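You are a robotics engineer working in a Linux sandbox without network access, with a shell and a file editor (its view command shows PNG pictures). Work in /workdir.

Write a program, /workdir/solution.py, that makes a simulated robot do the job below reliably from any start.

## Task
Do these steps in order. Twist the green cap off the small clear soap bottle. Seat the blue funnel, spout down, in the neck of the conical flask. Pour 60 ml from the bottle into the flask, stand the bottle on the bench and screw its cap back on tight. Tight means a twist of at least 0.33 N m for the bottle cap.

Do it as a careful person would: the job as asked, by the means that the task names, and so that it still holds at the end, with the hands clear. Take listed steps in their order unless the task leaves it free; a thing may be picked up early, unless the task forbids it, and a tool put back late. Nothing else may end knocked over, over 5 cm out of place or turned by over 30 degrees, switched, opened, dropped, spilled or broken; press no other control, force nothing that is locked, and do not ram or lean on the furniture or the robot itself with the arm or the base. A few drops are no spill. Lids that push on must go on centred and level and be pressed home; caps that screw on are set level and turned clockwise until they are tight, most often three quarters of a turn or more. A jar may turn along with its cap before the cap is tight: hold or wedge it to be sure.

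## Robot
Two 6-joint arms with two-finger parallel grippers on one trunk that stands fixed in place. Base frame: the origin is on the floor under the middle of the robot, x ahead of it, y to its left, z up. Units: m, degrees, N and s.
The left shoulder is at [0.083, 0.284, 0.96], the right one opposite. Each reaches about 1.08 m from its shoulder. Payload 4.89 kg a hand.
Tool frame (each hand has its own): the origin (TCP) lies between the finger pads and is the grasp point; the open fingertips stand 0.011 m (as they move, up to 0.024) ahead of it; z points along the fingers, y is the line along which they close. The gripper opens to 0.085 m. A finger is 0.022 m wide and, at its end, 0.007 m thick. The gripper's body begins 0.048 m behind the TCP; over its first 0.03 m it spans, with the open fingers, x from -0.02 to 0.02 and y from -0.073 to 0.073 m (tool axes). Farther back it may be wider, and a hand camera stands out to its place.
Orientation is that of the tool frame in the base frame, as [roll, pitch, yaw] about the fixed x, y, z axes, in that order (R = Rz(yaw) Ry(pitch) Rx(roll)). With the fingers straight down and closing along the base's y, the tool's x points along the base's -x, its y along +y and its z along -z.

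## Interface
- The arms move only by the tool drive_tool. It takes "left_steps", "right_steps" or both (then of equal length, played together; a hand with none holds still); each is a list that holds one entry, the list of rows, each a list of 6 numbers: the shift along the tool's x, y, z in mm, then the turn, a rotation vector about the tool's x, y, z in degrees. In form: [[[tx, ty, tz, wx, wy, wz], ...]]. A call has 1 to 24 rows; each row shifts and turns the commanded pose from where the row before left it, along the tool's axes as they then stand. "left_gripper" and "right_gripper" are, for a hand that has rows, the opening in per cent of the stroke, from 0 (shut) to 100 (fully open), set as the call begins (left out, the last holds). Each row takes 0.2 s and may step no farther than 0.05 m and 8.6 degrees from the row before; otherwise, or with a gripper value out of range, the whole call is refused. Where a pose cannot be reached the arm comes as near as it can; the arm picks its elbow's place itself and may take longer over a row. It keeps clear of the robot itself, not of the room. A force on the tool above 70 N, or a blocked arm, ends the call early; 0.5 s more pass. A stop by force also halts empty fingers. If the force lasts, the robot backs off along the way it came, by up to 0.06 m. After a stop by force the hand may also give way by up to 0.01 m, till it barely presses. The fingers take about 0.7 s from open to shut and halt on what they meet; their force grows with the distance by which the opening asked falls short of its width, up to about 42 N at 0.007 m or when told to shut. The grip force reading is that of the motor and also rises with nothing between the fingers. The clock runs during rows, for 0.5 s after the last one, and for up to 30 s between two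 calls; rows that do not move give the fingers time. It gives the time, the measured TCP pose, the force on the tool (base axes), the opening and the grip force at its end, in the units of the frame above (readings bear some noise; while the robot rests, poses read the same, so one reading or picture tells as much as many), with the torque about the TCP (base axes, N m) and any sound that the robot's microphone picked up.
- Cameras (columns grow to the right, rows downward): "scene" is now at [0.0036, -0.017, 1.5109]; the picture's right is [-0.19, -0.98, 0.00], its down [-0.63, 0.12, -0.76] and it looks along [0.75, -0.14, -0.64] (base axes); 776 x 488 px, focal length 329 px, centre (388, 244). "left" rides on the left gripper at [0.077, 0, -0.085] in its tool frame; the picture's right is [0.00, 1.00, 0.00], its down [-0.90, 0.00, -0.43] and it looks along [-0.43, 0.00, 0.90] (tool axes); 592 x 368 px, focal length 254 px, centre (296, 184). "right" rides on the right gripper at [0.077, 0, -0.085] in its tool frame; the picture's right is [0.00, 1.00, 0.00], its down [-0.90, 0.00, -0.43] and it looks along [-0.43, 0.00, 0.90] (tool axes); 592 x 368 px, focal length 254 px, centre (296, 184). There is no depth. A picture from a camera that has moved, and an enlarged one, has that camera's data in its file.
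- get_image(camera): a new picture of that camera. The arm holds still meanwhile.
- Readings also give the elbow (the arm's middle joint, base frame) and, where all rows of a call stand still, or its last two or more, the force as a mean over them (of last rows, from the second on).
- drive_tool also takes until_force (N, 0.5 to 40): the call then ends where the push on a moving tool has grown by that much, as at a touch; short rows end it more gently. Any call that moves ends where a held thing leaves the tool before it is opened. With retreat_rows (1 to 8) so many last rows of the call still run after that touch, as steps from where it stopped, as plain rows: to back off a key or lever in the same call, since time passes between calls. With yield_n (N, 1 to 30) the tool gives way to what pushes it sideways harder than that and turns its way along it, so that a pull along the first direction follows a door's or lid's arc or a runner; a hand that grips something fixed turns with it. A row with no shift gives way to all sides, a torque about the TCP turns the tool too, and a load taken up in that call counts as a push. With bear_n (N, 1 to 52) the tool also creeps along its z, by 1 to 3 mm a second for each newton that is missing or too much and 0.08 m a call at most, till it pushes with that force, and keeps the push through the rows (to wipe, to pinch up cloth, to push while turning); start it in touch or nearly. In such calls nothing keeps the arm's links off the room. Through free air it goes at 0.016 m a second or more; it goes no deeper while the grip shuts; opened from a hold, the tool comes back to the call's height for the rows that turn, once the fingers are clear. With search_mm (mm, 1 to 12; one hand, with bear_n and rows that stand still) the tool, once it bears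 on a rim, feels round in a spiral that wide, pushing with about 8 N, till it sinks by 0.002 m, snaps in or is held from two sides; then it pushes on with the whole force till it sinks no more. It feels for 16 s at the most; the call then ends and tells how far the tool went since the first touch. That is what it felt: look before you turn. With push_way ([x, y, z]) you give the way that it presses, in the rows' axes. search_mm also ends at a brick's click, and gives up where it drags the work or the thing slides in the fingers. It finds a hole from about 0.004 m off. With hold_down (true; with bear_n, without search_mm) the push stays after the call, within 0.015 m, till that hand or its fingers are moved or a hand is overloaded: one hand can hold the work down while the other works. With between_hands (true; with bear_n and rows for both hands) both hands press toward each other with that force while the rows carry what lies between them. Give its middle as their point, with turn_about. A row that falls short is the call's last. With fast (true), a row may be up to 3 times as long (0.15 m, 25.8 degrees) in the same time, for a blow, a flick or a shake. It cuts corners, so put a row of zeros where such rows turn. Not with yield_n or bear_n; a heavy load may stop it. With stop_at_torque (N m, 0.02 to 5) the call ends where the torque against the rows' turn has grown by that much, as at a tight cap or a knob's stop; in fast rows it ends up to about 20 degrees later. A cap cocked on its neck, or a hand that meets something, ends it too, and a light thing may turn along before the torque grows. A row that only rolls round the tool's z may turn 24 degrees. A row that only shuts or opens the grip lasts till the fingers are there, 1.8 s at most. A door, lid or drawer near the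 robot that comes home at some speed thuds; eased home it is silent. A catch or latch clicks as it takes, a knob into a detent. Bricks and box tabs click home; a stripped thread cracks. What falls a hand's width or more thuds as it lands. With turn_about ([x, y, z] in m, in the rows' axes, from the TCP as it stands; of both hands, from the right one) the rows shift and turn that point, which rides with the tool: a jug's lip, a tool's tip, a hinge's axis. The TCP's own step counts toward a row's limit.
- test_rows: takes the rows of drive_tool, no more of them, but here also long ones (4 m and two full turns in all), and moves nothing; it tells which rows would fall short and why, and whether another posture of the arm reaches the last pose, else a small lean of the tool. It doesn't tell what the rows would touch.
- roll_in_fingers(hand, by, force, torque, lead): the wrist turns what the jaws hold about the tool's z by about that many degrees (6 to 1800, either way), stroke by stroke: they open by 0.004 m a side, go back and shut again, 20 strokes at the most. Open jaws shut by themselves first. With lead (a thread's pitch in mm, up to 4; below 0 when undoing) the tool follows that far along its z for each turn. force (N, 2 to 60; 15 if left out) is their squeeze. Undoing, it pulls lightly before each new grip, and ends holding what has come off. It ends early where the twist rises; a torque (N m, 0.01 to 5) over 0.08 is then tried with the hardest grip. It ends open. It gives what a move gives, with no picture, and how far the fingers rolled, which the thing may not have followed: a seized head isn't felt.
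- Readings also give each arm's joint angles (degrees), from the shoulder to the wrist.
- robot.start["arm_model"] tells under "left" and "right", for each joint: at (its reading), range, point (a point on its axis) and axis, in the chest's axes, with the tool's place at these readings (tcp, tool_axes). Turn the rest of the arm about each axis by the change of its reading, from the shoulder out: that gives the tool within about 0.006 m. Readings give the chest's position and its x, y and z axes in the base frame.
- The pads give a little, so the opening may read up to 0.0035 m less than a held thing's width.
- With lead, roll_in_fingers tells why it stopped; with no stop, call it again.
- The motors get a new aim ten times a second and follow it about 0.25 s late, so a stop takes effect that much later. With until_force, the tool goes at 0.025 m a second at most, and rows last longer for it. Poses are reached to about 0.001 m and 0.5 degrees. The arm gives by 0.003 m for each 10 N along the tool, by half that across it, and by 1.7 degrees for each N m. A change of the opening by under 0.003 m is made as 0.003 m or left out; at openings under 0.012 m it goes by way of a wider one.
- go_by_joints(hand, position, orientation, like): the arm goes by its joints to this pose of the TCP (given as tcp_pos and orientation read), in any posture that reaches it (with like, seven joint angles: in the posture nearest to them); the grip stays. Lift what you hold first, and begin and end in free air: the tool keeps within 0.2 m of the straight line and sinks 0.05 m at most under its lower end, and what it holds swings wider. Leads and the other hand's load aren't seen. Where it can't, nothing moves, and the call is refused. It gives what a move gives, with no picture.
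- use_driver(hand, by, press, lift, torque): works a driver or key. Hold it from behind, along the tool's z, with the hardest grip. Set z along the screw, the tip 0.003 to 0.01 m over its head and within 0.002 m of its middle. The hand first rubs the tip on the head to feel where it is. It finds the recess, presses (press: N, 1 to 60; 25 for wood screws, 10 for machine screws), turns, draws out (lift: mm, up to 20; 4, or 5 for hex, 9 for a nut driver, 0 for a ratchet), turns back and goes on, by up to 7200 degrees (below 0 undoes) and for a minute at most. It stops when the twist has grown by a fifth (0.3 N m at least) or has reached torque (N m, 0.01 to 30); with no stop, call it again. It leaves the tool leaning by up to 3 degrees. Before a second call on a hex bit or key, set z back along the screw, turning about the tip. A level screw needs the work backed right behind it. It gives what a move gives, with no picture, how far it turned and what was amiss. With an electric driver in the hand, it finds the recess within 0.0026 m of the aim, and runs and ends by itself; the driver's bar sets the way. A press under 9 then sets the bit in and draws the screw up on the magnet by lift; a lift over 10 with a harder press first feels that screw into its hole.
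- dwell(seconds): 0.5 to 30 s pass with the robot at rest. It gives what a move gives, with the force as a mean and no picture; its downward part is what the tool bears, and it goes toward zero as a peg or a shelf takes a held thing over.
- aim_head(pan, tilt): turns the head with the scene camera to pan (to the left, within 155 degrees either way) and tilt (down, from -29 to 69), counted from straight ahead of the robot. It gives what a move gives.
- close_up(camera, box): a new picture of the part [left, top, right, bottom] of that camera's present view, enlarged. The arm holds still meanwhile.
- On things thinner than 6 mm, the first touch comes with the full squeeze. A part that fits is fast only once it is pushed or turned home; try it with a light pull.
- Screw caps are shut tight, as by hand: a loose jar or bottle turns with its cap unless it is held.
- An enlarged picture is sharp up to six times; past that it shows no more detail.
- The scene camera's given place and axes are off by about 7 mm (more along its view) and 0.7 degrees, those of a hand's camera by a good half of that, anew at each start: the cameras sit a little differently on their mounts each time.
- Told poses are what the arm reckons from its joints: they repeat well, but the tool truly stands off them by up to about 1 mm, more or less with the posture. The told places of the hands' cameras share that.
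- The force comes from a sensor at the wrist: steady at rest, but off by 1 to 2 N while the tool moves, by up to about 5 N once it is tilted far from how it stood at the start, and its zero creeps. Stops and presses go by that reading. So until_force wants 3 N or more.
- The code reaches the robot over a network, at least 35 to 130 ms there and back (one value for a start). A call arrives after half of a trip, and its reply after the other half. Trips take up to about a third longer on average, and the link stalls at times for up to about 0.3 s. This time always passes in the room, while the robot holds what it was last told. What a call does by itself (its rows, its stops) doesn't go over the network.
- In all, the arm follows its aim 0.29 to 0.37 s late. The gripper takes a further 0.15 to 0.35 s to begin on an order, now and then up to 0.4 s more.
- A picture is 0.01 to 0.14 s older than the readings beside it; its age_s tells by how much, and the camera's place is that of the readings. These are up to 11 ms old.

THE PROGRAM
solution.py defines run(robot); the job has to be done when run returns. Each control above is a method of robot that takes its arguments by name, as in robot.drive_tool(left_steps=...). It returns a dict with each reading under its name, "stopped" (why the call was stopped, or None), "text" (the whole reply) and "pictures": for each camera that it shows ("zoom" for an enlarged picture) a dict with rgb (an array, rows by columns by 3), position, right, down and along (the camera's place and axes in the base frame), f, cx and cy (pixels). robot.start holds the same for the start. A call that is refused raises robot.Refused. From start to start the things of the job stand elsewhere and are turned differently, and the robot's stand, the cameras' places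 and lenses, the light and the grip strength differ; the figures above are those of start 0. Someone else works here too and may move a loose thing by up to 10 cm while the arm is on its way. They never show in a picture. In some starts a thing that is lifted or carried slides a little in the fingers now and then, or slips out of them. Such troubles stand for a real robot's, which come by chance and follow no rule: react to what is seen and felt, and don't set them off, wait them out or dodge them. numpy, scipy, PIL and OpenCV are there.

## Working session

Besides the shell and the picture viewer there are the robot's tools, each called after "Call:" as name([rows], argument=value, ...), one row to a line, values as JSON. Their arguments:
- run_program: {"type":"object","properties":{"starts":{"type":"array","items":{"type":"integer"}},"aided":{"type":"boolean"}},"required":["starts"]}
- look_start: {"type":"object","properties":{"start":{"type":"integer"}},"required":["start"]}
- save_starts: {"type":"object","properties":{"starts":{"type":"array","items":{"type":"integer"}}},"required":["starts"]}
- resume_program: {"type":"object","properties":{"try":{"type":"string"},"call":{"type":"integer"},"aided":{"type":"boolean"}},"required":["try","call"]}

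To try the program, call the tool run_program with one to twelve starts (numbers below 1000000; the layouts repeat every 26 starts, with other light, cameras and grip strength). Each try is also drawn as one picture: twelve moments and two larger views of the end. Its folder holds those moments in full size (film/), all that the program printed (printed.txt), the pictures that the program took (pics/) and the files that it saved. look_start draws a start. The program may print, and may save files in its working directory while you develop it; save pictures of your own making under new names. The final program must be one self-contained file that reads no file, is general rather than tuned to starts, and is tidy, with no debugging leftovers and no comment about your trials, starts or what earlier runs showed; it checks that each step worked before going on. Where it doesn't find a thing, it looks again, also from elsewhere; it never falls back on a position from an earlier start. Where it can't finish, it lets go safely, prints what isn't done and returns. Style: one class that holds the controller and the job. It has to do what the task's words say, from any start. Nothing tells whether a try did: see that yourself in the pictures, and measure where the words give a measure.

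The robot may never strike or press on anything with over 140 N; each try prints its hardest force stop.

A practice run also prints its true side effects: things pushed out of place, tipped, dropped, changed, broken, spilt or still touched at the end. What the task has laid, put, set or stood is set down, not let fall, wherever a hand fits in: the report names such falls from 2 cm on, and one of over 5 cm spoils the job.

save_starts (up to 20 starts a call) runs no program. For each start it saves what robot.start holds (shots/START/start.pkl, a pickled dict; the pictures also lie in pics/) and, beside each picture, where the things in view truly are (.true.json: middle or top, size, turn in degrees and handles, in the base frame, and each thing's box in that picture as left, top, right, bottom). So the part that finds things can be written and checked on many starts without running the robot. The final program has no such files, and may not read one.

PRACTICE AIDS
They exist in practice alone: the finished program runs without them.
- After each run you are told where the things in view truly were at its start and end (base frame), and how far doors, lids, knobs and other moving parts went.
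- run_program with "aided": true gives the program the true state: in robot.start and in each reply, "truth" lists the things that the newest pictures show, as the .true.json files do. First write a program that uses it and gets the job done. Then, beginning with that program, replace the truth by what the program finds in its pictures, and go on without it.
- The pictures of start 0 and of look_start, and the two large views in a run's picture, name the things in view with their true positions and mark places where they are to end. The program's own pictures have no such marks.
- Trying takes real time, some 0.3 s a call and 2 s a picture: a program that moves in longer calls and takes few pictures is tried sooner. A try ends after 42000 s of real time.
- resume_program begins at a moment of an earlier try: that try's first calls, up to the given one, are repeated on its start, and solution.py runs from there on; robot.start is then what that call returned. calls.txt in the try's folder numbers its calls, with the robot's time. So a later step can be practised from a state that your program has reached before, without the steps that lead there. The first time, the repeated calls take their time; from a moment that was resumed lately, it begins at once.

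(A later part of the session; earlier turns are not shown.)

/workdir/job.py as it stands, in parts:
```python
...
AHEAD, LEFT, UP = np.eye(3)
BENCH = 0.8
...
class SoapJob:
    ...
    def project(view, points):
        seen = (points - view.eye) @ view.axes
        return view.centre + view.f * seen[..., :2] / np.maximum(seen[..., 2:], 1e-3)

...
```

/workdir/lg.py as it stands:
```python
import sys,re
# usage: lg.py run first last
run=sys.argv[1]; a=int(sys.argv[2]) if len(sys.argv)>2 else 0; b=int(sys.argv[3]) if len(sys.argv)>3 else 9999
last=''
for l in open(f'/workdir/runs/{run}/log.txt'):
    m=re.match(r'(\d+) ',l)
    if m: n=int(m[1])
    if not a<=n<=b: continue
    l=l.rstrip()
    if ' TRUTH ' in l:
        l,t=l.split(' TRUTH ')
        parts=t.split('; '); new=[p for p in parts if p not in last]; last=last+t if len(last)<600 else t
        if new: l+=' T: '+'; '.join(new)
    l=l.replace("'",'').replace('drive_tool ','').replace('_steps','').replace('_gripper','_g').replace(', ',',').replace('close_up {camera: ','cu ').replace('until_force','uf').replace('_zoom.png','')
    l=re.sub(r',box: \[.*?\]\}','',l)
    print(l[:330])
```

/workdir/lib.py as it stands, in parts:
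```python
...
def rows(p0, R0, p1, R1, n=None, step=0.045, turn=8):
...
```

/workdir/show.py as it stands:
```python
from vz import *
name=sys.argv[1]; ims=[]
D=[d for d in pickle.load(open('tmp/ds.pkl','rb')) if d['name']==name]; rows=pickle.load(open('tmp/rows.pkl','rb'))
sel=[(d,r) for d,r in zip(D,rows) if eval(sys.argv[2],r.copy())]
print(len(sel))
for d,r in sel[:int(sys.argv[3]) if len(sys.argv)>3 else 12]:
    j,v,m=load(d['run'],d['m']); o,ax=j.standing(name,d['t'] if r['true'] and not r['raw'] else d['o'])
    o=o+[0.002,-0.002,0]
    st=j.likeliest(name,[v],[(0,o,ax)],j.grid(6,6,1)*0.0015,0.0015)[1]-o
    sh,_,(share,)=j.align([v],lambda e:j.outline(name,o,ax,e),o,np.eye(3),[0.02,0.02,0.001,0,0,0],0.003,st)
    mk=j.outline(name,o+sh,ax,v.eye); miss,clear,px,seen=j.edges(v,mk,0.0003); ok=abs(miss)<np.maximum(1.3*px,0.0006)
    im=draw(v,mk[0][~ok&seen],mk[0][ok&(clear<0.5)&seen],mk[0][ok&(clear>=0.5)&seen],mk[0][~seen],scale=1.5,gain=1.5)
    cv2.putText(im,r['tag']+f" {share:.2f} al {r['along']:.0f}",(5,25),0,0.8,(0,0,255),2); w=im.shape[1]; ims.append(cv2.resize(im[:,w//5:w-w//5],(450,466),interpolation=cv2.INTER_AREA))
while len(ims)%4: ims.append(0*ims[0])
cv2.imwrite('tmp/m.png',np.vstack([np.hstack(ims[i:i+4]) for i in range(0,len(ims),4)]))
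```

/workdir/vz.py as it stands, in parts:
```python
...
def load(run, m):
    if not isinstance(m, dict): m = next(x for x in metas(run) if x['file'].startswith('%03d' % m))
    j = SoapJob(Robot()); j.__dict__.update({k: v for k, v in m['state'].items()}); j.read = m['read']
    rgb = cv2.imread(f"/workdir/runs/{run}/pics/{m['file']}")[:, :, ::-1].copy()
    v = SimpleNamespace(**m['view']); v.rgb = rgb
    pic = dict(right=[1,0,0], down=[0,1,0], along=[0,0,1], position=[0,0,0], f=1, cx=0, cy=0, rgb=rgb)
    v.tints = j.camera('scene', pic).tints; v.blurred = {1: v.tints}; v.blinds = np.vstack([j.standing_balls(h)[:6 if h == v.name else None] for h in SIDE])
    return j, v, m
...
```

View /workdir/tmp/m.png

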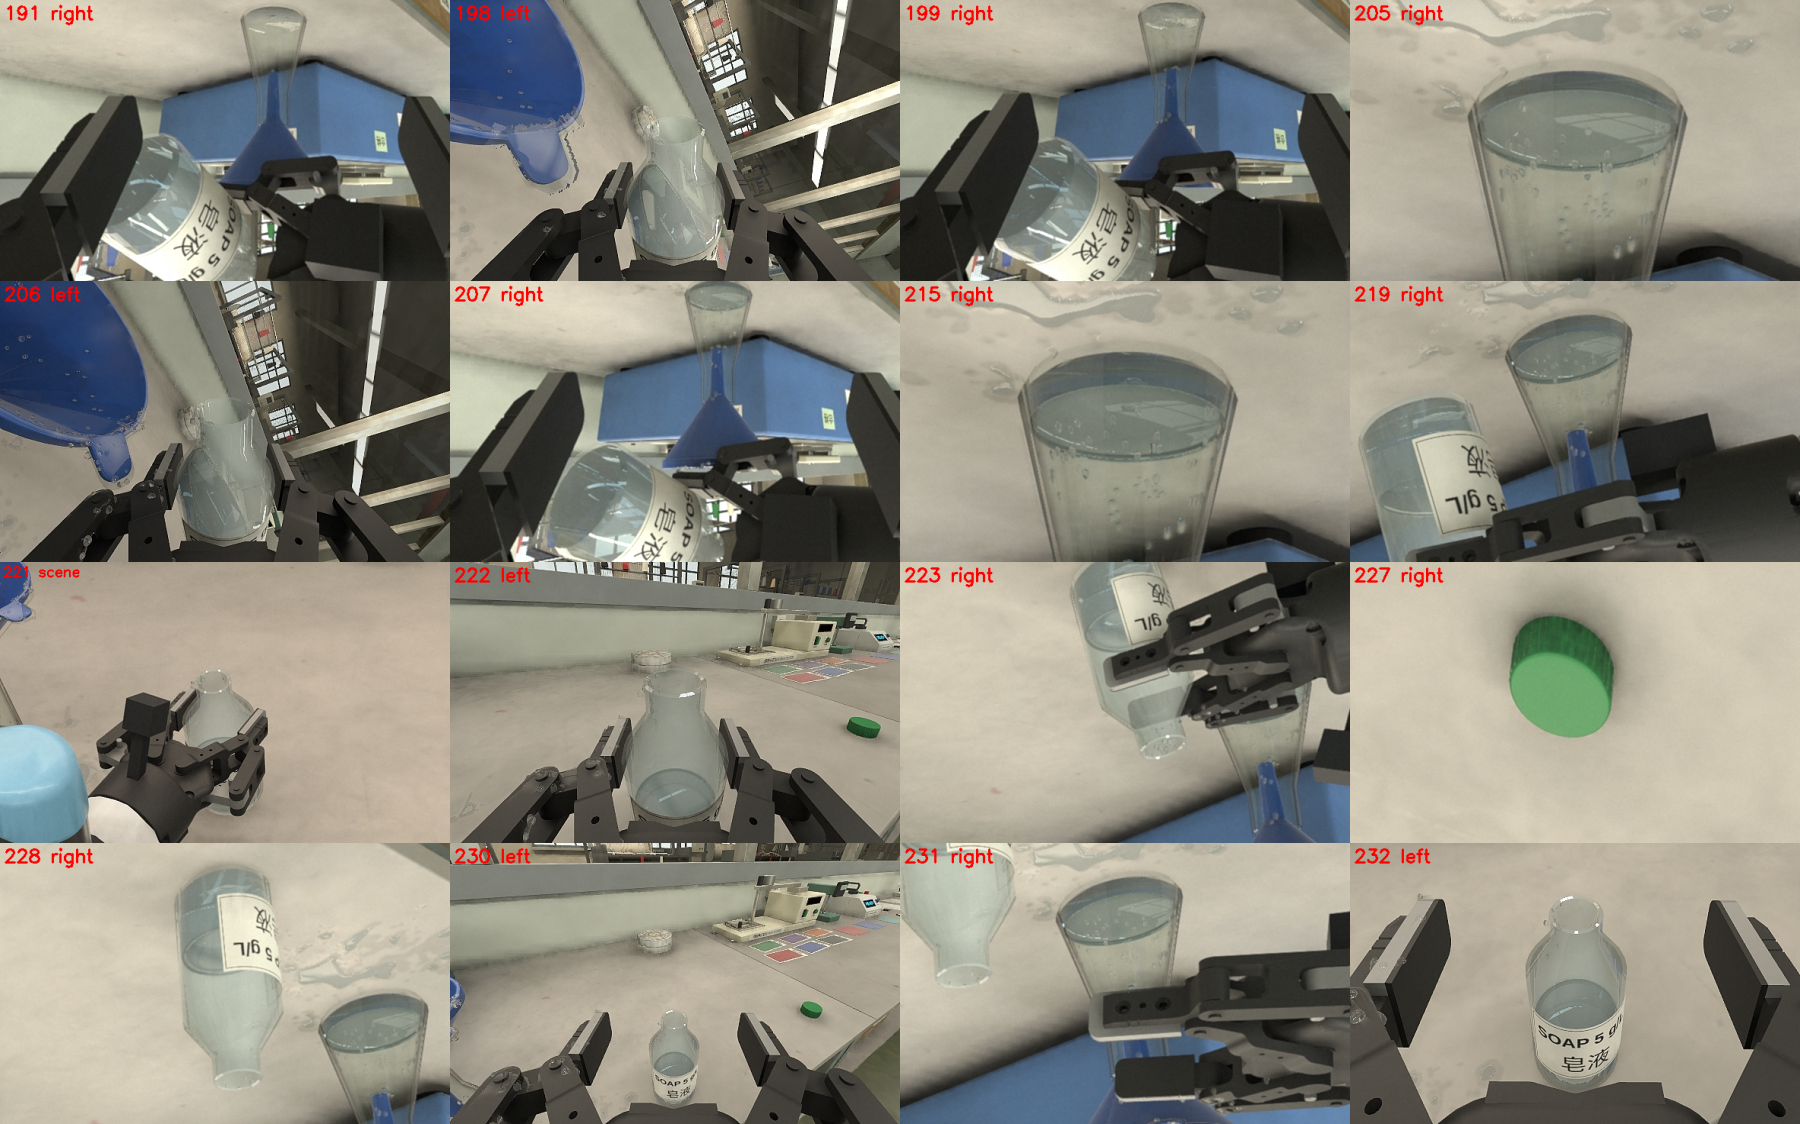

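```bash
cd /workdir; python lg.py 020_start11 156 165 | cut -c1-250; for s in 0 8 9 11; do echo == $s; grep -B3 -A3 "slipped" runs/020_start$s/log.txt | grep -v "STATE" | sed "s/'//g; s/, /,/g" | cut -c1-260; done
```

```text
156 cu right -> 179 T: bottle [0.811,0.0,0.869] y-99.0 t0; funnel [0.855,0.212,0.936] y-130.0 t178; flask [0.861,0.219,0.867] y85.0 t0; cap [0.813,-0.346,0.809] y83.0 t0
156    # confirm right flask [0.8623 0.2191 0.8   ] 0.55 0.0006
157 cu left -> 180
157    # confirm left bottle [ 0.8117 -0.0007  0.8   ] 0.68 0.0014
158 {left: 5} t=224.1 p=[0.7462,0.0364,0.8512] F=[-2.6,2.8,3.3] T=[0.22,0.33,-0.21] w=0.0853/0.2 q=[97.1,42.2,-75.9,-1.6]
159 cu left -> 182
159    # confirm left bottle [ 0.8117 -0.0011  0.8   ] 0.78 0.0009
160 {left: 14,uf: 4} t=227.6 p=[0.8069,0.0029,0.8427] F=[-2.9,3.1,2.8] T=[0.16,0.27,-0.24] w=0.0853/0.0 q=[82.8,35.2,-77.6,-1.9]
161 cu left -> 185
161    # confirm left bottle [ 0.81   -0.0001  0.8   ] 0.67 0.0005
162 {left: 2} t=228.7 p=[0.8059,0.0019,0.8428] F=[-2.9,3.2,2.8] T=[0.17,0.29,-0.23] w=0.0853/0.0 q=[82.9,35.2,-77.7,-1.9]
163 {left: 2,left_g: 0} t=230.5 p=[0.8058,0.0018,0.8429] F=[-2.6,2.2,3.1] T=[0.17,0.32,-0.17] w=0.0584/53.3 q=[83.0,35.4,-77.7,-1.7]
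164 cu right -> 188 T: bottle [0.81,-0.001,0.869] y-100.0 t0
164    # confirm right flask [0.8613 0.2167 0.8   ] 0.53 0.0
165 {left: 10} t=233.3 p=[0.8114,0.0835,0.9866] F=[-3.0,3.0,1.4] T=[0.09,0.43,-0.34] w=0.0588/53.4 q=[84.3,22.1,-91.1,0.0]
== 0
145 close_up {camera: right,box: [336,129,435,190]} -> 168_zoom.png TRUTH bottle [0.859,-0.264,0.869] y-155.0 t0; funnel [1.011,0.267,0.937] y-23.0 t177; flask [1.002,0.272,0.867] y77.0 t0; cap [0.799,-0.4,0.809] y26.0 t0
145    # confirm right flask [0.9953 0.2642 0.8   ] 0.51 0.0
146 drive_tool {left_steps: 20} t=227.5 p=[0.9604,0.1302,0.9847] F=[-2.8,3.1,-1.0] T=[-0.16,-0.11,-0.36] w=0.0547/41.3 q=[54.5,8.8,-91.2,0.4]
146    # TROUBLE pour RuntimeError(the bottle slipped out of the left hand) [pour:1544,get_ready_to_pour:1511,travel:381,follow:328,check_loads:345]
147 dwell {seconds: 1.5}
148 drive_tool {left_steps: 2,left_gripper: 100} t=231.4 p=[0.9606,0.1301,0.9842] F=[-2.9,3.1,1.1] T=[-0.17,-0.1,-0.35] w=0.0853/0.1 q=[54.4,8.7,-91.1,0.4]
== 8
47 drive_tool {right_steps: 2,right_gripper: 0} t=89.7 p=[0.7564,0.0795,0.956] F=[0.6,0.6,0.0] T=[-0.12,0.06,0.01] w=0.0368/50.7 q=[33.0,89.5,90.2,-160.6]
48 drive_tool {right_steps: 8,until_force: 8} t=92.1 p=[0.7564,0.0794,0.9907] F=[0.4,0.2,-0.3] T=[-0.04,0.06,0.0] w=0.0368/50.6 q=[26.8,83.9,90.2,-160.6]
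49 drive_tool {right_steps: 24} t=97.9 p=[0.7567,-0.0613,0.9993] F=[0.6,0.4,0.0] T=[-0.08,0.09,0.02] w=0.0/26.3 q=[53.8,95.3,89.7,-27.6] >> [heard: thud,stopped in row 24 (right hand): the held thing left the tool; the commanded pose is now the measured one]
49    # TROUBLE uncap RuntimeError(the cap slipped out of the right hand) [uncap:1195,leave_cap:1212,stand:1075,travel:381,follow:328,check_loads:345]
50 dwell {seconds: 1.5}
51 drive_tool {right_steps: 2,right_gripper: 100} t=102.2 p=[0.7567,-0.0612,0.9993] F=[0.5,0.3,0.1] T=[-0.07,0.07,0.02] w=0.0852/0.0 q=[53.8,95.3,89.7,-27.6]
--
71    # confirm right funnel [ 0.7288 -0.2435  0.8   ] 0.97 0.001
72 drive_tool {right_steps: 2,right_gripper: 0} t=144.2 p=[0.7264,-0.2441,0.9062] F=[-0.9,2.0,0.8] T=[-0.22,0.02,-0.19] w=0.0172/50.8 q=[116.4,189.4,79.2,-10.7]
73 drive_tool {right_steps: 24} t=148.6 p=[0.7465,-0.143,1.081] F=[-0.1,1.0,0.4] T=[-0.14,0.03,-0.09] w=0.0/36.8 q=[105.7,182.3,53.5,64.0] >> [heard: thud,stopped in row 19 (right hand): the held thing left the tool; the commanded pose is now the measured one]
73    # TROUBLE seat_funnel RuntimeError(the funnel slipped out of the right hand) [seat_funnel:1346,pick_up_funnel:1340,hand_over:1288,travel:381,follow:328,check_loads:345]
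74 dwell {seconds: 1.5}
75 drive_tool {left_steps: 2,left_gripper: 100} t=151.9 p=[0.55,0.3601,1.2001] F=[1.5,0.3,-1.7] T=[-0.12,0.02,-0.16] w=0.0852/0.0 q=[119.0,125.6,50.7,-47.5]
--
389 close_up {camera: left,box: [125,8,371,161]} -> 424_zoom.png TRUTH bottle [0.79,-0.023,0.869] y64.0 t0; funnel [0.992,0.158,0.936] y0.0 t180; flask [0.982,0.158,0.867] y0.0 t0; cap [0.695,0.049,0.809] y159.0 t0
389    # confirm left flask [0.9801 0.1569 0.8   ] 0.76 0.0001
390 drive_tool {left_steps: 15} t=494.1 p=[0.8325,-0.0085,1.0165] F=[4.1,1.5,1.2] T=[-0.13,0.34,-0.11] w=0.0052/0.2 q=[44.1,-1.6,-135.7,10.0] >> [heard: thud,stopped in row 9 (left hand): the held thing left the tool; the commanded pose is now the measured one
390    # TROUBLE pour RuntimeError(the bottle slipped out of the left hand) [pour:1544,get_ready_to_pour:1511,travel:381,follow:328,check_loads:345]
391 dwell {seconds: 1.5}
392 drive_tool {left_steps: 2,left_gripper: 100} t=498.3 p=[0.8324,-0.0087,1.0167] F=[4.0,1.4,1.0] T=[-0.12,0.3,-0.09] w=0.0852/0.0 q=[44.0,-1.7,-135.7,10.1]
== 9
126 close_up {camera: right,box: [304,119,402,180]} -> 146_zoom.png TRUTH bottle [0.785,0.29,0.869] y-23.0 t0; funnel [0.993,0.117,0.937] y79.0 t178; flask [0.991,0.107,0.867] y-107.0 t0; cap [0.733,0.38,0.809] y91.0 t0
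126    # confirm right flask [0.9913 0.1077 0.8   ] 0.69 0.0006
127 drive_tool {left_steps: 23} t=195.1 p=[0.7789,0.2861,1.0209] F=[-2.6,-3.0,3.5] T=[-0.13,0.29,0.17] w=0.0/28.2 q=[88.5,19.2,-126.9,5.4] >> [stopped in row 7 (left hand): the held thing left the tool; the commanded pose is now the measured one]
127    # TROUBLE pour RuntimeError(the bottle slipped out of the left hand) [pour:1544,get_ready_to_pour:1511,travel:381,follow:328,check_loads:345]
128 dwell {seconds: 1.5}
129 drive_tool {left_steps: 2,left_gripper: 100} t=199.0 p=[0.7788,0.286,1.021] F=[-3.0,-3.1,2.9] T=[-0.11,0.2,0.15] w=0.0853/0.1 q=[88.6,19.4,-127.0,5.3]
== 11
29 drive_tool {left_steps: 2} t=29.3 p=[1.0013,0.1254,0.8624] F=[-2.9,2.2,2.0] T=[-0.07,0.23,-0.38] w=0.0853/0.1 q=[36.3,9.1,-111.8,3.0]
30 drive_tool {left_steps: 2,left_gripper: 0} t=31.5 p=[1.0012,0.1253,0.8624] F=[-3.7,2.6,2.0] T=[-0.07,0.22,-0.41] w=0.0609/53.5 q=[36.3,9.1,-111.9,3.0]
31 drive_tool {left_steps: 15} t=32.7 p=[1.0011,0.1252,0.9737] F=[-2.6,3.0,2.1] T=[-0.07,0.23,-0.48] w=0.0212/0.1 q=[30.3,-2.2,-111.7,3.1] >> [stopped in row 4 (left hand): the held thing left the tool; the commanded pose is now the measured one]
31    # TROUBLE uncap RuntimeError(the bottle slipped out of the left hand) [uncap:1193,steady_bottle:1156,stand:1075,travel:381,follow:328,check_loads:345]
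32 dwell {seconds: 1.5}
33 drive_tool {left_steps: 2,left_gripper: 100} t=36.8 p=[1.001,0.1251,0.9736] F=[-2.8,2.7,1.7] T=[-0.06,0.19,-0.46] w=0.0853/0.1 q=[30.5,-1.9,-111.8,3.0]
```

```bash
cd /workdir; python lg.py 020_start0 143 160 | cut -c1-250; python lg.py 020_start8 391 400 | cut -c1-250;  python lg.py 020_start9 128 156 | cut -c1-200 | grep -v "cu left -> [0-9]*$\|cu right -> [0-9]*$"
```

```text
143 {left: 2} t=220.1 p=[0.8557,-0.2583,0.8426] F=[-2.3,1.8,3.7] T=[0.11,-0.01,-0.06] w=0.0853/0.1 q=[17.5,0.7,-80.3,-1.3]
144 {left: 2,left_g: 0} t=222.4 p=[0.8549,-0.2579,0.842] F=[-3.4,3.2,1.6] T=[-0.18,-0.15,-0.09] w=0.0598/41.9 q=[17.6,0.4,-80.2,-1.4]
145 cu right -> 168 T: bottle [0.859,-0.264,0.869] y-155.0 t0; funnel [1.011,0.267,0.937] y-23.0 t177; flask [1.002,0.272,0.867] y77.0 t0; cap [0.799,-0.4,0.809] y26.0 t0
145    # confirm right flask [0.9953 0.2642 0.8   ] 0.51 0.0
146 {left: 20} t=227.5 p=[0.9604,0.1302,0.9847] F=[-2.8,3.1,-1.0] T=[-0.16,-0.11,-0.36] w=0.0547/41.3 q=[54.5,8.8,-91.2,0.4]
146    # TROUBLE pour RuntimeError(the bottle slipped out of the left hand) [pour:1544,get_ready_to_pour:1511,travel:381,follow:328,check_loads:345]
146    # STATE fail_146 at call 146
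147 dwell {seconds: 1.5}
148 {left: 2,left_g: 100} t=231.4 p=[0.9606,0.1301,0.9842] F=[-2.9,3.1,1.1] T=[-0.17,-0.1,-0.35] w=0.0853/0.1 q=[54.4,8.7,-91.1,0.4]
149 {left: 17} t=235.6 p=[0.5498,0.3604,1.2] F=[-3.6,2.0,1.3] T=[-0.11,-0.14,-0.1] w=0.0853/0.0 q=[107.9,-22.2,-38.8,-19.6]
150 {right: 2,right_g: 100} t=236.7 p=[0.5506,-0.3596,1.202] F=[-1.1,-1.4,-0.3] T=[0.2,-0.16,0.08] w=0.0847/0.0 q=[118.4,124.9,50.7,-47.7]
151 cu left -> 175 T: bottle [0.981,0.122,0.869] y-100.0 t0
151    # confirm left bottle [0.9785 0.129  0.8   ] 0.83 -0.0002
151    # STATE recover_151 at call 151
152 cu left -> 176
152    # confirm left bottle [0.9784 0.1291 0.8   ] 0.83 -0.0002
153 cu left -> 177
153    # confirm left flask [0.9999 0.2784 0.8   ] 0.7 0.0002
154 {left: 14,left_g: 100} t=241.0 p=[0.9053,0.1504,0.9998] F=[-3.8,3.5,0.7] T=[-0.15,-0.19,-0.32] w=0.0853/0.2 q=[70.6,15.2,-78.1,-1.6]
155 cu left -> 179
155    # confirm left flask [0.9984 0.2752 0.8   ] 0.54 0.0001
156 cu left -> 180
156    # confirm left bottle [0.9796 0.1252 0.8   ] 0.74 0.0014
157 {left: 5} t=243.1 p=[0.9071,0.1488,0.8515] F=[-3.4,3.3,1.2] T=[-0.12,-0.1,-0.29] w=0.0853/0.0 q=[75.1,30.6,-78.2,-1.5]
158 cu left -> 182
158    # confirm left bottle [0.9801 0.1235 0.8   ] 0.6 0.001
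159 {left: 15,uf: 4} t=247.0 p=[0.9738,0.1268,0.8434] F=[-3.8,3.8,2.1] T=[-0.1,-0.05,-0.35] w=0.0853/0.1 q=[56.6,21.5,-79.9,-0.9]
160 cu left -> 185
160    # confirm left bottle [0.9764 0.1252 0.8   ] 0.54 -0.0006
391 dwell {seconds: 1.5}
392 {left: 2,left_g: 100} t=498.3 p=[0.8324,-0.0087,1.0167] F=[4.0,1.4,1.0] T=[-0.12,0.3,-0.09] w=0.0852/0.0 q=[44.0,-1.7,-135.7,10.1]
393 {left: 18} t=502.7 p=[0.5501,0.3602,1.2005] F=[3.7,2.2,-1.7] T=[-0.2,-0.05,-0.54] w=0.0852/0.2 q=[107.9,-22.2,-38.6,-19.5]
394 {right: 2,right_g: 100} t=503.9 p=[0.5499,-0.3594,1.2004] F=[0.4,1.2,0.4] T=[-0.15,0.05,-0.08] w=0.0848/0.0 q=[118.9,125.4,50.6,-47.6]
395 cu right -> 431 T: bottle [0.805,0.012,0.869] y59.0 t0; funnel [0.992,0.158,0.936] y0.0 t180; flask [0.982,0.158,0.867] y0.0 t0
395    # confirm right bottle [ 0.8325 -0.0125  0.8   ] 0.2 -0.0
396 cu left -> 432
396    # confirm left bottle [ 0.8298 -0.0116  0.8   ] 0.26 -0.0
397 cu scene -> 433
397    # confirm scene bottle [ 0.8452 -0.0003  0.8   ] 0.13 0.0
398 get_image {camera: right} -> 434_right.png
399 cu right -> 435
399    # confirm right bottle [0.8075 0.0152 0.8   ] 0.64 0.0002
399    # STATE recover_399 at call 399
400 cu right -> 436
400    # confirm right bottle [0.8078 0.0155 0.8   ] 0.65 0.0006
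128 dwell {seconds: 1.5}
129 {left: 2,left_g: 100} t=199.0 p=[0.7788,0.286,1.021] F=[-3.0,-3.1,2.9] T=[-0.11,0.2,0.15] w=0.0853/0.1 q=[88.6,19.4,-127.0,5.3]
130 {left: 13} t=202.3 p=[0.5501,0.3606,1.1999] F=[-3.7,-3.0,2.8] T=[0.23,0.18,0.55] w=0.0853/0.1 q=[107.9,-22.3,-38.6,-19.5]
131 {right: 2,right_g: 100} t=203.3 p=[0.5518,-0.3601,1.2023] F=[-0.8,-2.5,-1.8] T=[0.37,-0.28,0.25] w=0.0853/0.1 q=[118.2,124.8,50.8,-48.0]
132 cu left -> 153 T: bottle [0.79,0.309,0.869] y-14.0 t0; funnel [0.993,0.117,0.937] y79.0 t178; flask [0.991,0.107,0.867] y-107.0 t0; cap [0.733,0.38,0.809] y91.0 t0
132    # confirm left bottle [0.7767 0.2936 0.8   ] 0.1 -0.0
133    # confirm right bottle [0.7816 0.3021 0.8   ] 0.25 0.0001
134 cu scene -> 155
134    # confirm scene bottle [0.79   0.3003 0.8   ] 0.25 -0.0
135 get_image {camera: left} -> 156_left.png
136    # confirm left bottle [0.8797 0.4492 0.8   ] 0.26 -0.0001
137    # confirm left bottle [0.7863 0.3109 0.8   ] 0.77 0.0007
137    # STATE recover_137 at call 137
138    # confirm left bottle [0.7862 0.3109 0.8   ] 0.73 0.0007
139    # confirm left flask [0.9829 0.1109 0.8   ] 0.81 -0.0
140 go_by_joints {hand: left} t=208.3 p=[0.5503,0.36,1.2002] F=[-3.3,-2.3,1.5] T=[0.29,-0.18,0.39] w=0.0853/0.1 q=[119.0,125.5,50.4,-47.9]
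141 go_by_joints {hand: right} t=212.0 p=[0.5503,-0.3597,1.2] F=[-2.7,-3.9,-0.4] T=[0.22,-0.22,0.45] w=0.0853/0.0 q=[107.8,-22.3,-38.4,-19.6]
142 {right: 19,right_g: 100} t=217.4 p=[0.7488,0.2452,0.9993] F=[-3.8,-1.7,-1.9] T=[0.33,-0.25,-0.16] w=0.0853/0.2 q=[48.1,3.9,-62.8,-3.7]
143    # confirm right cap [0.7323 0.3781 0.8   ] 1.0 0.001
144    # confirm right bottle [0.7872 0.3068 0.8   ] 0.52 0.0001
145 {right: 5} t=219.2 p=[0.7463,0.2457,0.8513] F=[-2.6,-0.8,-1.2] T=[0.24,-0.16,-0.08] w=0.0853/0.1 q=[54.9,19.3,-62.2,-4.0]
146    # confirm right bottle [0.7872 0.3077 0.8   ] 0.36 0.0002
147    # confirm left bottle [0.795  0.3072 0.8   ] 0.72 0.0013
148 {right: 15,uf: 4} t=223.1 p=[0.7848,0.3036,0.8428] F=[-3.6,-1.2,-1.9] T=[0.32,-0.25,-0.18] w=0.0853/0.2 q=[27.8,6.0,-64.4,-3.0]
149    # confirm right bottle [0.7957 0.3108 0.8   ] 0.35 0.0001
150    # confirm left bottle [0.7921 0.3063 0.8   ] 0.5 -0.0001
151 {right: 2} t=225.2 p=[0.7858,0.3035,0.8421] F=[-3.4,-1.4,-1.5] T=[0.28,-0.2,-0.14] w=0.0853/0.0 q=[26.8,4.9,-64.5,-3.5]
152 {right: 2,right_g: 0} t=227.7 p=[0.7858,0.3038,0.8423] F=[-4.1,-3.0,3.2] T=[-0.24,0.29,-0.06] w=0.0583/55.3 q=[26.8,5.0,-64.5,-3.7]
153 cu left -> 175 T: bottle [0.789,0.31,0.869] y-14.0 t0
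153    # confirm left flask [0.9973 0.1013 0.8   ] 0.42 0.0
154 cu scene -> 176
154    # confirm scene flask [1.0025 0.1027 0.8   ] 0.56 0.0001
154    # TROUBLE pour RuntimeError(no room to pour) [pour:1544,get_ready_to_pour:1509]
154    # STATE fail_154 at call 154
155 dwell {seconds: 1.5}
156 {left: 2,left_g: 100} t=231.0 p=[0.5503,0.36,1.2001] F=[-2.6,-2.3,0.9] T=[0.26,-0.17,0.38] w=0.0853/0.1 q=[119.0,125.5,50.4,-47.9]
```

View /workdir/runs/020_start0/film.png

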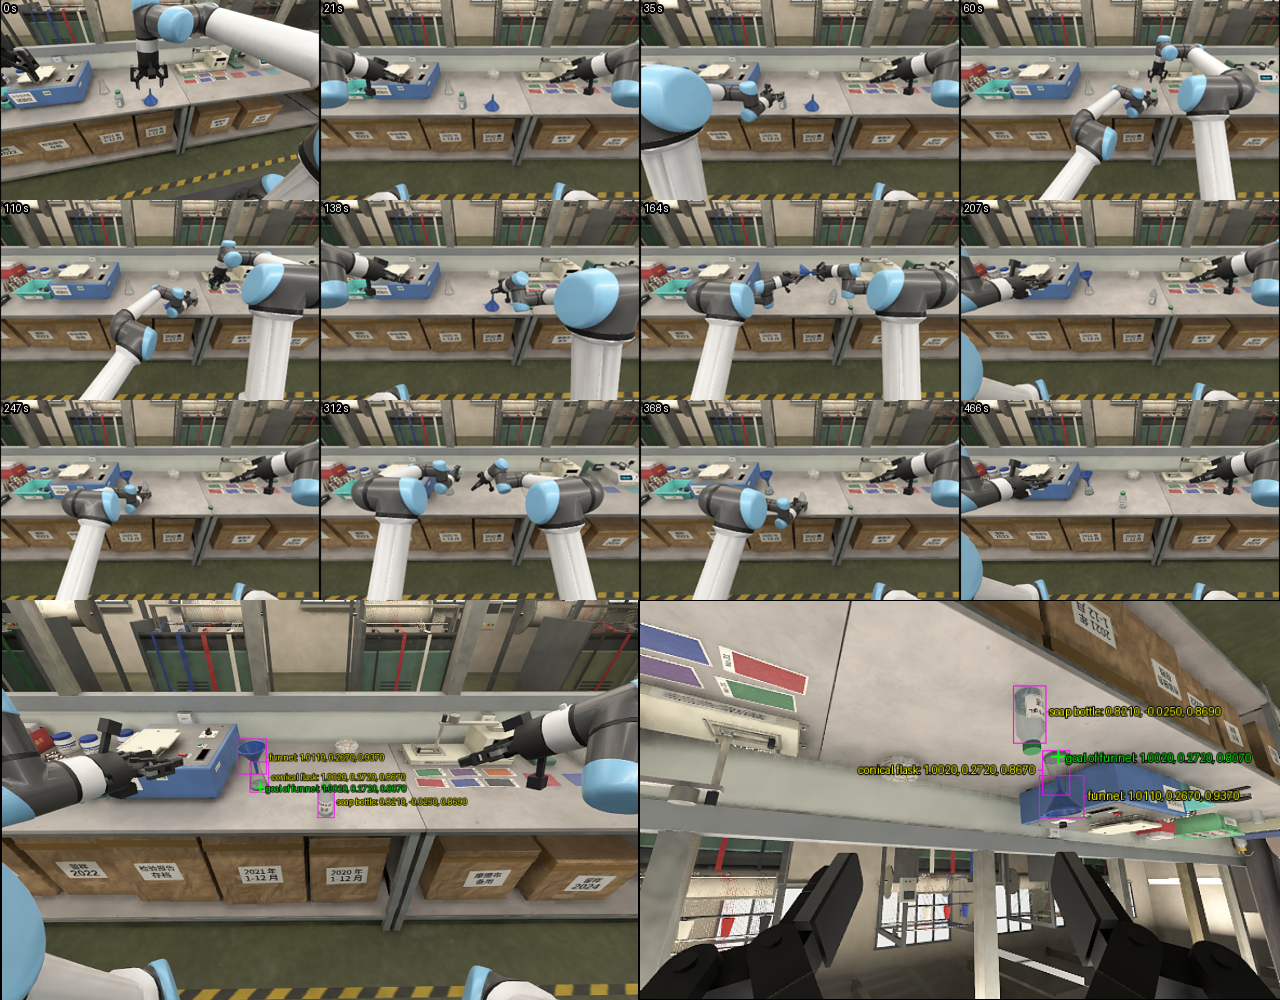

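```bash
cd /workdir; python lg.py 020_start9 156 290 | grep -v "^[0-9]* cu [a-z]* -> [0-9]*$\|get_image" | cut -c1-118 | awk '!/# confirm/ || $(NF-1)>0.45' | head -90
```

```text
156 {left: 2,left_g: 100} t=231.0 p=[0.5503,0.36,1.2001] F=[-2.6,-2.3,0.9] T=[0.26,-0.17,0.38] w=0.0853/0.1 q=[119.0,1
157 {right: 2,right_g: 100} t=232.7 p=[0.7864,0.3034,0.842] F=[-2.7,-1.1,-1.7] T=[0.29,-0.2,-0.09] w=0.085/0.1 q=[26.5
158 {right: 24} t=238.1 p=[0.549,-0.3609,1.1967] F=[-2.2,-2.9,-1.1] T=[0.19,-0.29,0.34] w=0.085/0.0 q=[108.7,-21.5,-38
158    # STATE recover_158 at call 158
159 cu left -> 182 T: bottle [0.79,0.31,0.869] y-14.0 t0; funnel [0.993,0.117,0.937] y79.0 t178; flask [0.991,0.107,0.
159    # confirm left bottle [0.7946 0.3079 0.8   ] 0.76 0.0012
161    # confirm right flask [0.9938 0.1091 0.8   ] 0.74 0.0007
162 go_by_joints {hand: right} t=242.4 p=[0.5502,-0.3603,1.1998] F=[-1.4,-2.7,-1.3] T=[0.36,-0.29,0.23] w=0.085/0.1 q=
163 go_by_joints {hand: left} t=246.2 p=[0.5497,0.3601,1.2002] F=[-3.6,-3.2,3.1] T=[0.24,0.24,0.56] w=0.0853/0.1 q=[10
164 {left: 13,left_g: 100} t=249.5 p=[0.7453,0.2492,0.9986] F=[-1.8,-2.5,2.6] T=[-0.21,0.07,-0.01] w=0.0853/0.1 q=[65.
165    # confirm left cap [0.7309 0.378  0.8   ] 1.0 0.0002
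178 {left: 13} t=254.4 p=[0.5502,0.3604,1.2003] F=[-3.5,-2.9,2.3] T=[0.2,0.15,0.52] w=0.0853/0.1 q=[107.7,-22.4,-38.6,
179    # confirm left bottle [0.7856 0.3117 0.8   ] 0.75 0.0004
180 {left: 13,left_g: 100} t=257.8 p=[0.742,0.2513,0.9994] F=[-1.8,-2.5,2.9] T=[-0.24,0.08,-0.03] w=0.0853/0.0 q=[66.0
181    # confirm left cap [0.7312 0.3785 0.8   ] 1.0 0.0002
195 {left: 13} t=262.7 p=[0.5498,0.3607,1.1998] F=[-3.8,-2.7,2.7] T=[0.22,0.17,0.5] w=0.0853/0.1 q=[108.1,-22.0,-38.2,
196    # confirm left bottle [0.7856 0.3115 0.8   ] 0.7 0.0006
197 {left: 13,left_g: 100} t=266.1 p=[0.7411,0.2509,0.9987] F=[-2.1,-2.5,2.5] T=[-0.17,0.05,-0.04] w=0.0853/0.1 q=[66.
198    # confirm left cap [0.7309 0.3778 0.8   ] 1.0 -0.0001
199    # confirm left bottle [0.7855 0.3072 0.8   ] 0.49 0.0003
204    # confirm left bottle [0.7854 0.3069 0.8   ] 0.49 0.0002
208    # confirm right bottle [0.8577 0.4639 0.8   ] 0.52 -0.0001
208    # TROUBLE pour RuntimeError(no room for the left hand at the bottle) [pour:1544,get_ready_to_pour:1504,hold_bot
208    # STATE fail_208 at call 208
209 dwell {seconds: 1.5}
210 {left: 2,left_g: 100} t=270.6 p=[0.7413,0.2511,0.9989] F=[-2.3,-2.1,2.4] T=[-0.17,0.05,-0.12] w=0.0853/0.1 q=[66.5
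211 {left: 13} t=273.9 p=[0.5492,0.359,1.201] F=[-3.5,-2.7,3.0] T=[0.22,0.26,0.48] w=0.0853/0.1 q=[108.0,-22.0,-39.1,-
212 {right: 2,right_g: 100} t=274.9 p=[0.5501,-0.36,1.1999] F=[-1.2,-2.9,-1.3] T=[0.38,-0.28,0.26] w=0.085/0.0 q=[118.
212    # STATE recover_212 at call 212
217    # confirm left bottle [0.7826 0.3117 0.8   ] 0.57 -0.0001
218    # confirm left flask [0.9822 0.1107 0.8   ] 0.81 -0.0
219 go_by_joints {hand: left} t=279.8 p=[0.5503,0.36,1.2003] F=[-2.6,-1.9,1.7] T=[0.24,-0.1,0.31] w=0.0853/0.0 q=[118.
220 go_by_joints {hand: right} t=283.5 p=[0.5505,-0.3599,1.2] F=[-2.4,-3.6,-0.5] T=[0.2,-0.22,0.44] w=0.085/0.2 q=[107
221 {right: 19,right_g: 100} t=288.2 p=[0.7508,0.2435,0.9988] F=[-3.3,-1.1,-1.2] T=[0.24,-0.17,-0.17] w=0.085/0.0 q=[4
222    # confirm right cap [0.7321 0.3784 0.8   ] 1.0 0.0012
223    # confirm right bottle [0.787  0.3072 0.8   ] 0.51 0.0002
224 {right: 5} t=290.0 p=[0.7527,0.2409,0.851] F=[-3.1,-0.7,-1.1] T=[0.22,-0.14,-0.16] w=0.085/0.2 q=[50.8,16.7,-53.6,
226    # confirm left bottle [0.7944 0.3076 0.8   ] 0.51 0.0003
227 {right: 15,uf: 4} t=293.9 p=[0.7851,0.3029,0.8426] F=[-3.2,-1.1,-1.8] T=[0.31,-0.2,-0.15] w=0.085/0.0 q=[20.8,1.5,
229    # confirm left bottle [0.7957 0.3079 0.8   ] 0.63 0.0004
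230 {right: 2} t=295.1 p=[0.7868,0.3041,0.8429] F=[-3.8,-0.9,-1.4] T=[0.26,-0.18,-0.25] w=0.085/0.0 q=[19.2,0.7,-56.6,
231 {right: 2,right_g: 0} t=297.6 p=[0.7869,0.304,0.8429] F=[-3.9,-1.0,-1.5] T=[0.31,-0.19,-0.23] w=0.0598/54.5 q=[19.
232 cu left -> 259 T: bottle [0.79,0.31,0.869] y-13.0 t0
232    # confirm left flask [0.9964 0.102  0.8   ] 0.51 0.0
232    # TROUBLE pour RuntimeError(no room to pour) [pour:1544,get_ready_to_pour:1509]
232    # STATE fail_232 at call 232
233 dwell {seconds: 1.5}
234 {left: 2,left_g: 100} t=300.8 p=[0.5503,0.3599,1.2003] F=[-2.4,-1.6,0.8] T=[0.19,-0.15,0.27] w=0.0853/0.2 q=[119.0
235 {right: 2,right_g: 100} t=302.5 p=[0.7869,0.3039,0.8429] F=[-3.6,-0.5,-1.5] T=[0.28,-0.18,-0.25] w=0.0853/0.1 q=[1
236 {right: 23} t=307.8 p=[0.55,-0.361,1.1974] F=[-3.1,-3.5,-1.3] T=[0.23,-0.34,0.38] w=0.0853/0.0 q=[108.1,-22.2,-38.
236    # STATE recover_236 at call 236
237    # confirm left bottle [0.7945 0.3085 0.8   ] 0.69 0.0009
239    # confirm right flask [0.9938 0.1092 0.8   ] 0.74 0.0007
240 go_by_joints {hand: right} t=312.0 p=[0.55,-0.3599,1.2002] F=[-0.9,-2.6,-1.7] T=[0.36,-0.3,0.26] w=0.0853/0.1 q=[1
241 go_by_joints {hand: left} t=315.8 p=[0.5501,0.3599,1.2002] F=[-3.0,-2.7,2.4] T=[0.2,0.15,0.5] w=0.0853/0.2 q=[107.
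242 {left: 13,left_g: 100} t=319.2 p=[0.7458,0.2493,0.9995] F=[-1.6,-2.5,2.1] T=[-0.15,0.04,-0.01] w=0.0853/0.1 q=[65.
243    # confirm left cap [0.7311 0.3784 0.8   ] 1.0 0.0004
244    # confirm left bottle [0.7854 0.308  0.8   ] 0.48 0.0002
250    # confirm left bottle [0.7856 0.3079 0.8   ] 0.53 0.0003
251 {left: 5} t=321.7 p=[0.74,0.2502,0.8514] F=[-1.8,-2.2,2.3] T=[-0.17,0.04,-0.06] w=0.0853/0.1 q=[70.9,12.3,-162.0,2
262 {left: 16} t=326.9 p=[0.5505,0.3595,1.2003] F=[-3.8,-2.6,2.1] T=[0.17,0.11,0.5] w=0.0853/0.1 q=[107.7,-22.3,-39.4,
263    # confirm left bottle [0.785  0.3119 0.8   ] 0.74 0.0007
264 {left: 13,left_g: 100} t=330.3 p=[0.74,0.2503,0.9996] F=[-2.0,-2.3,2.5] T=[-0.18,0.05,-0.05] w=0.0853/0.1 q=[66.7,
265    # confirm left cap [0.7308 0.3782 0.8   ] 1.0 0.0001
266    # confirm left bottle [0.785  0.3076 0.8   ] 0.49 0.0004
280 {left: 12} t=335.2 p=[0.5496,0.3597,1.1998] F=[-3.0,-3.2,2.4] T=[0.22,0.19,0.54] w=0.0853/0.0 q=[108.1,-22.0,-38.9
281    # confirm left bottle [0.7852 0.312  0.8   ] 0.73 0.0007
282 {left: 13,left_g: 100} t=338.6 p=[0.7394,0.2519,0.9995] F=[-2.5,-2.7,3.2] T=[-0.26,0.1,-0.06] w=0.0853/0.1 q=[66.9
283    # confirm left cap [0.7308 0.3783 0.8   ] 1.0 0.0001
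284    # confirm left bottle [0.785  0.3082 0.8   ] 0.49 0.0003
```

```bash
cd /workdir; python ev2.py bottle 0; python show.py bottle "(true and share<0.6) or (not true and share>0.48)" 16
```

```text
TRUE 176 [0.335  0.42   0.6175 0.69  ]
FALSE 37
mah [0.7 1.7 5. ] along 0.2 2.6 across 1.4
40
```

View /workdir/tmp/m.png

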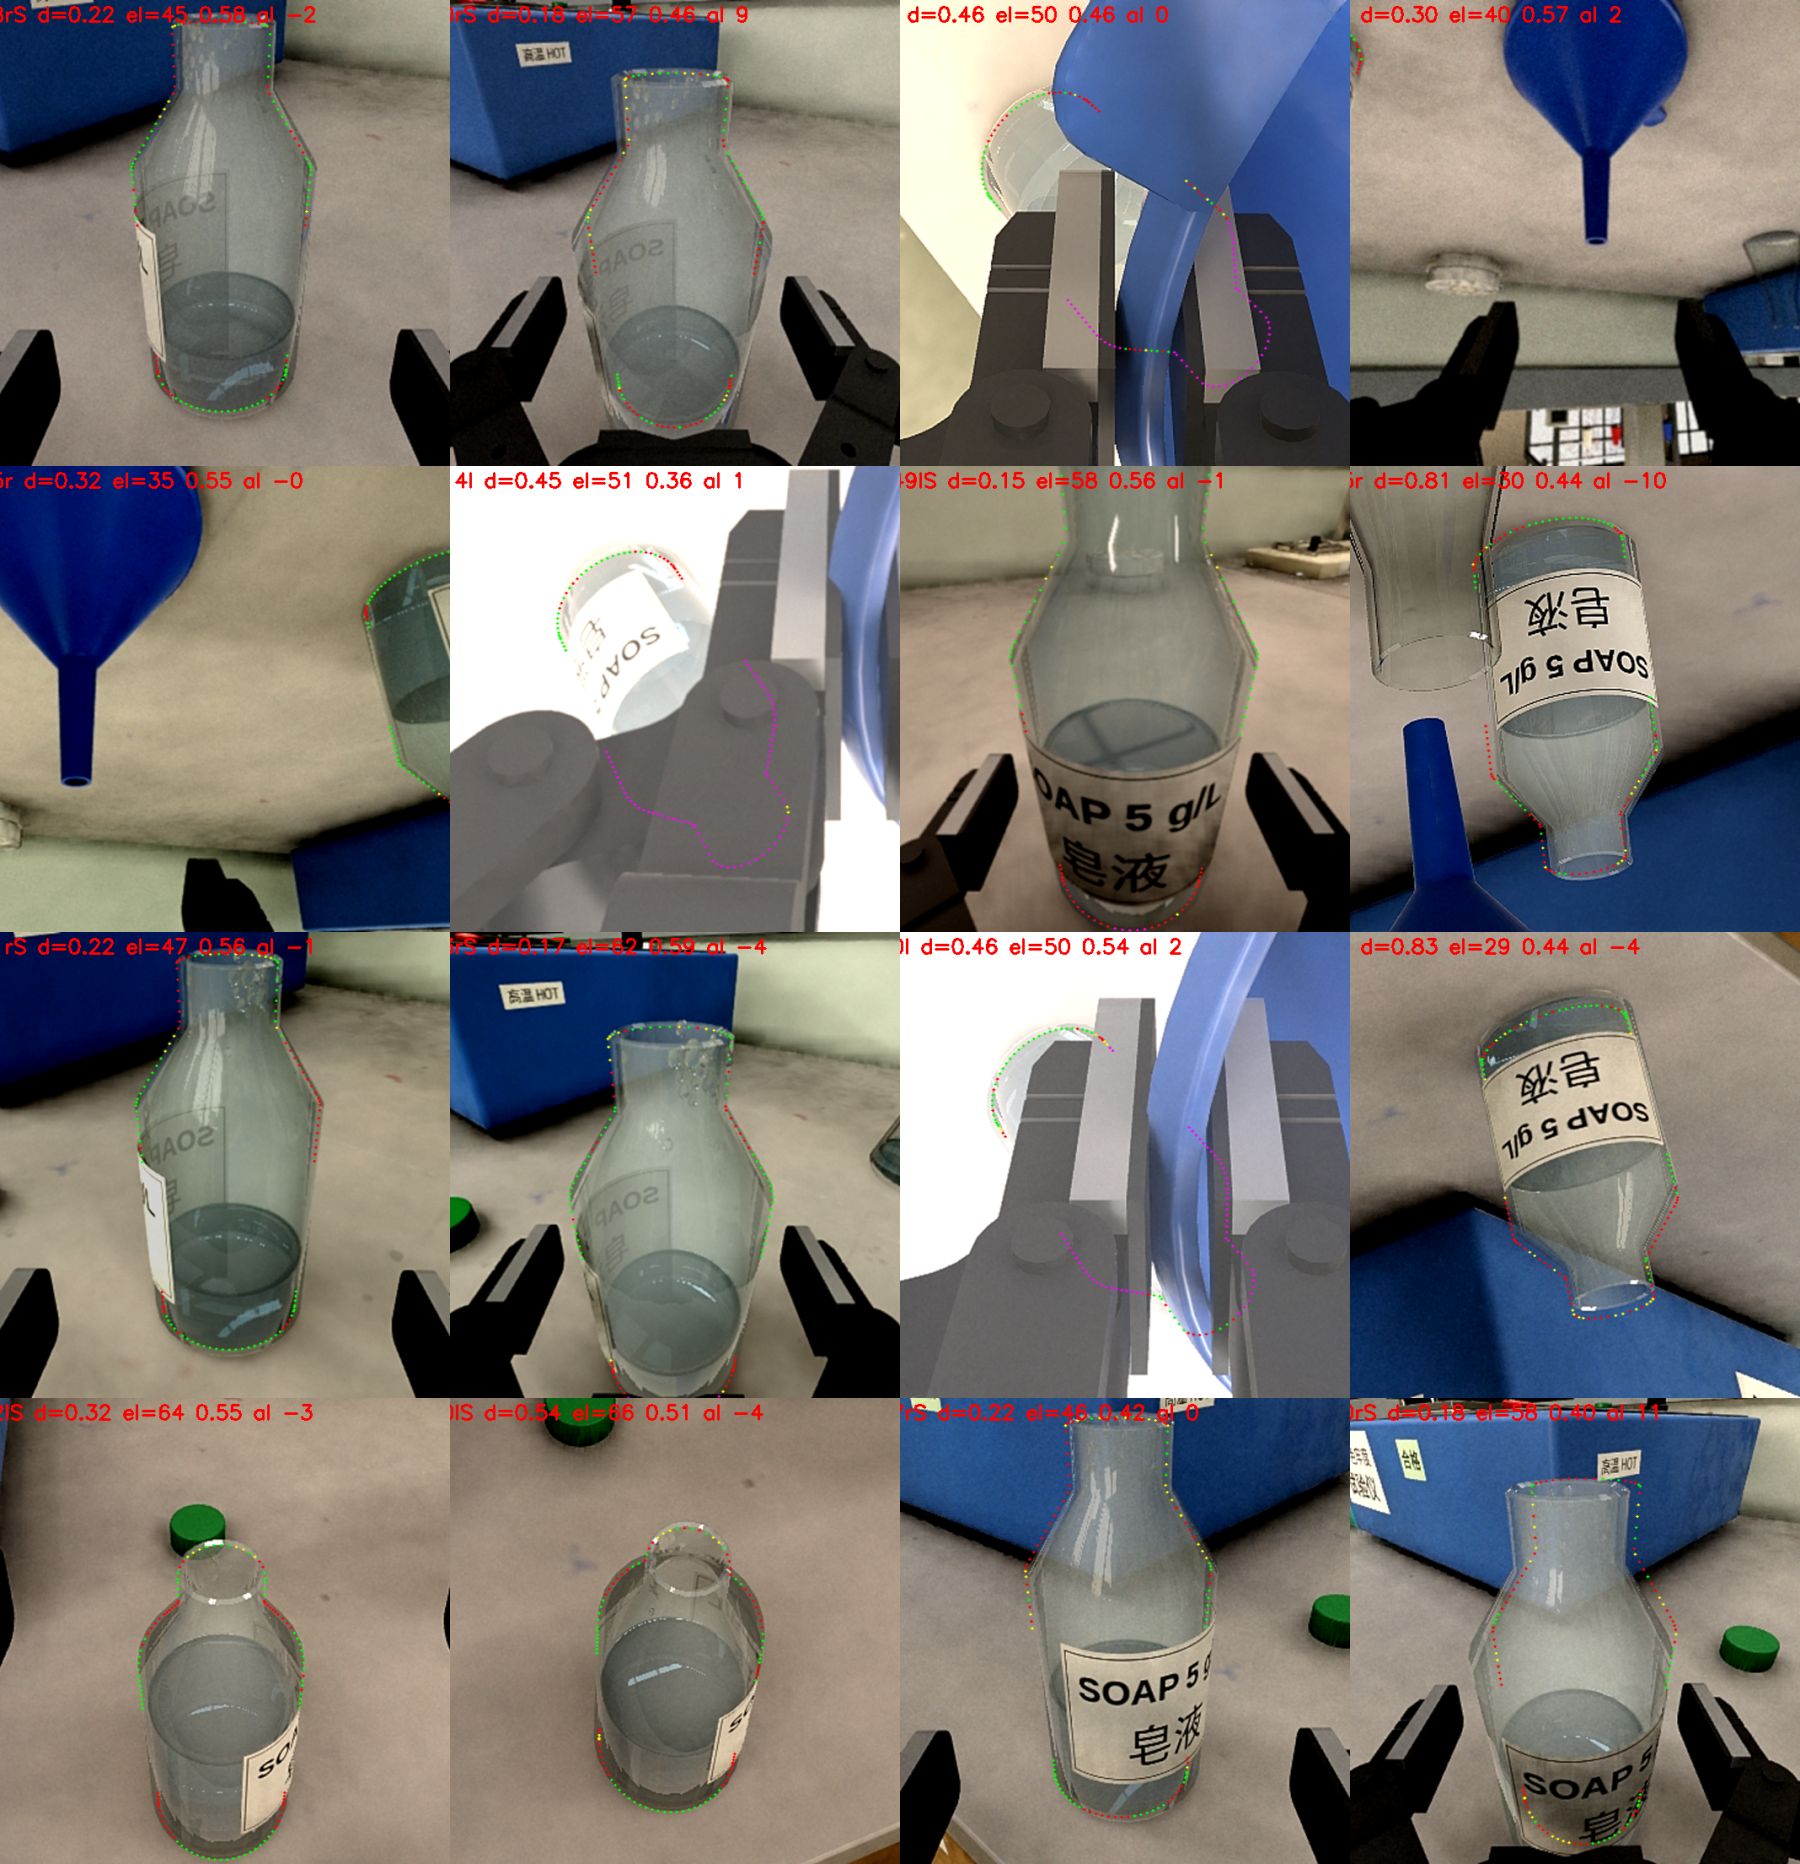

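```bash
cd /workdir; cat > t.py <<'E'
from vz import *
D=[d for d in pickle.load(open('tmp/ds.pkl','rb')) if d['name']=='bottle']; rows=pickle.load(open('tmp/rows.pkl','rb'))
sel=[(d,r) for d,r in zip(D,rows) if r['true'] and r['share']>0.6]
ims=[]
pick=[]
for lo,hi in ((0.1,0.17),(0.17,0.25),(0.25,0.4),(0.4,0.7),(0.7,1.5)):
    c=[(d,r) for d,r in sel if lo<float(r['tag'].split('d=')[1][:4])<=hi]; pick+= [c[0],c[len(c)//2]]
for d,r in pick[:10]:
    j,v,m=load(d['run'],d['m']); o=np.r_[d['o'][:2],BENCH]
    c=j.project(v,o+0.069*UP); h=v.f*0.085/((o+0.069*UP-v.eye)@v.axes[:,2])
    M=np.array([[1,0,-(c[0]-0.5*h)],[0,1,-(c[1]-h)]])*(360/h)
    im=cv2.warpAffine(v.rgb[:,:,::-1].copy(),M,(360,720),flags=cv2.INTER_CUBIC).astype(np.float32); im=np.clip((im-np.median(im))*2.2+128,0,255).astype(np.uint8)
    if v.axes[2,1]>0: im=im[::-1,::-1].copy()
    cv2.putText(im,r['tag'][2:],(5,15),0,0.5,(0,0,255)); ims.append(im)
cv2.imwrite('tmp/m.png',np.vstack([np.hstack(ims[:5]),np.hstack(ims[5:])]))
E
python t.py
```

```text
(no output)
```

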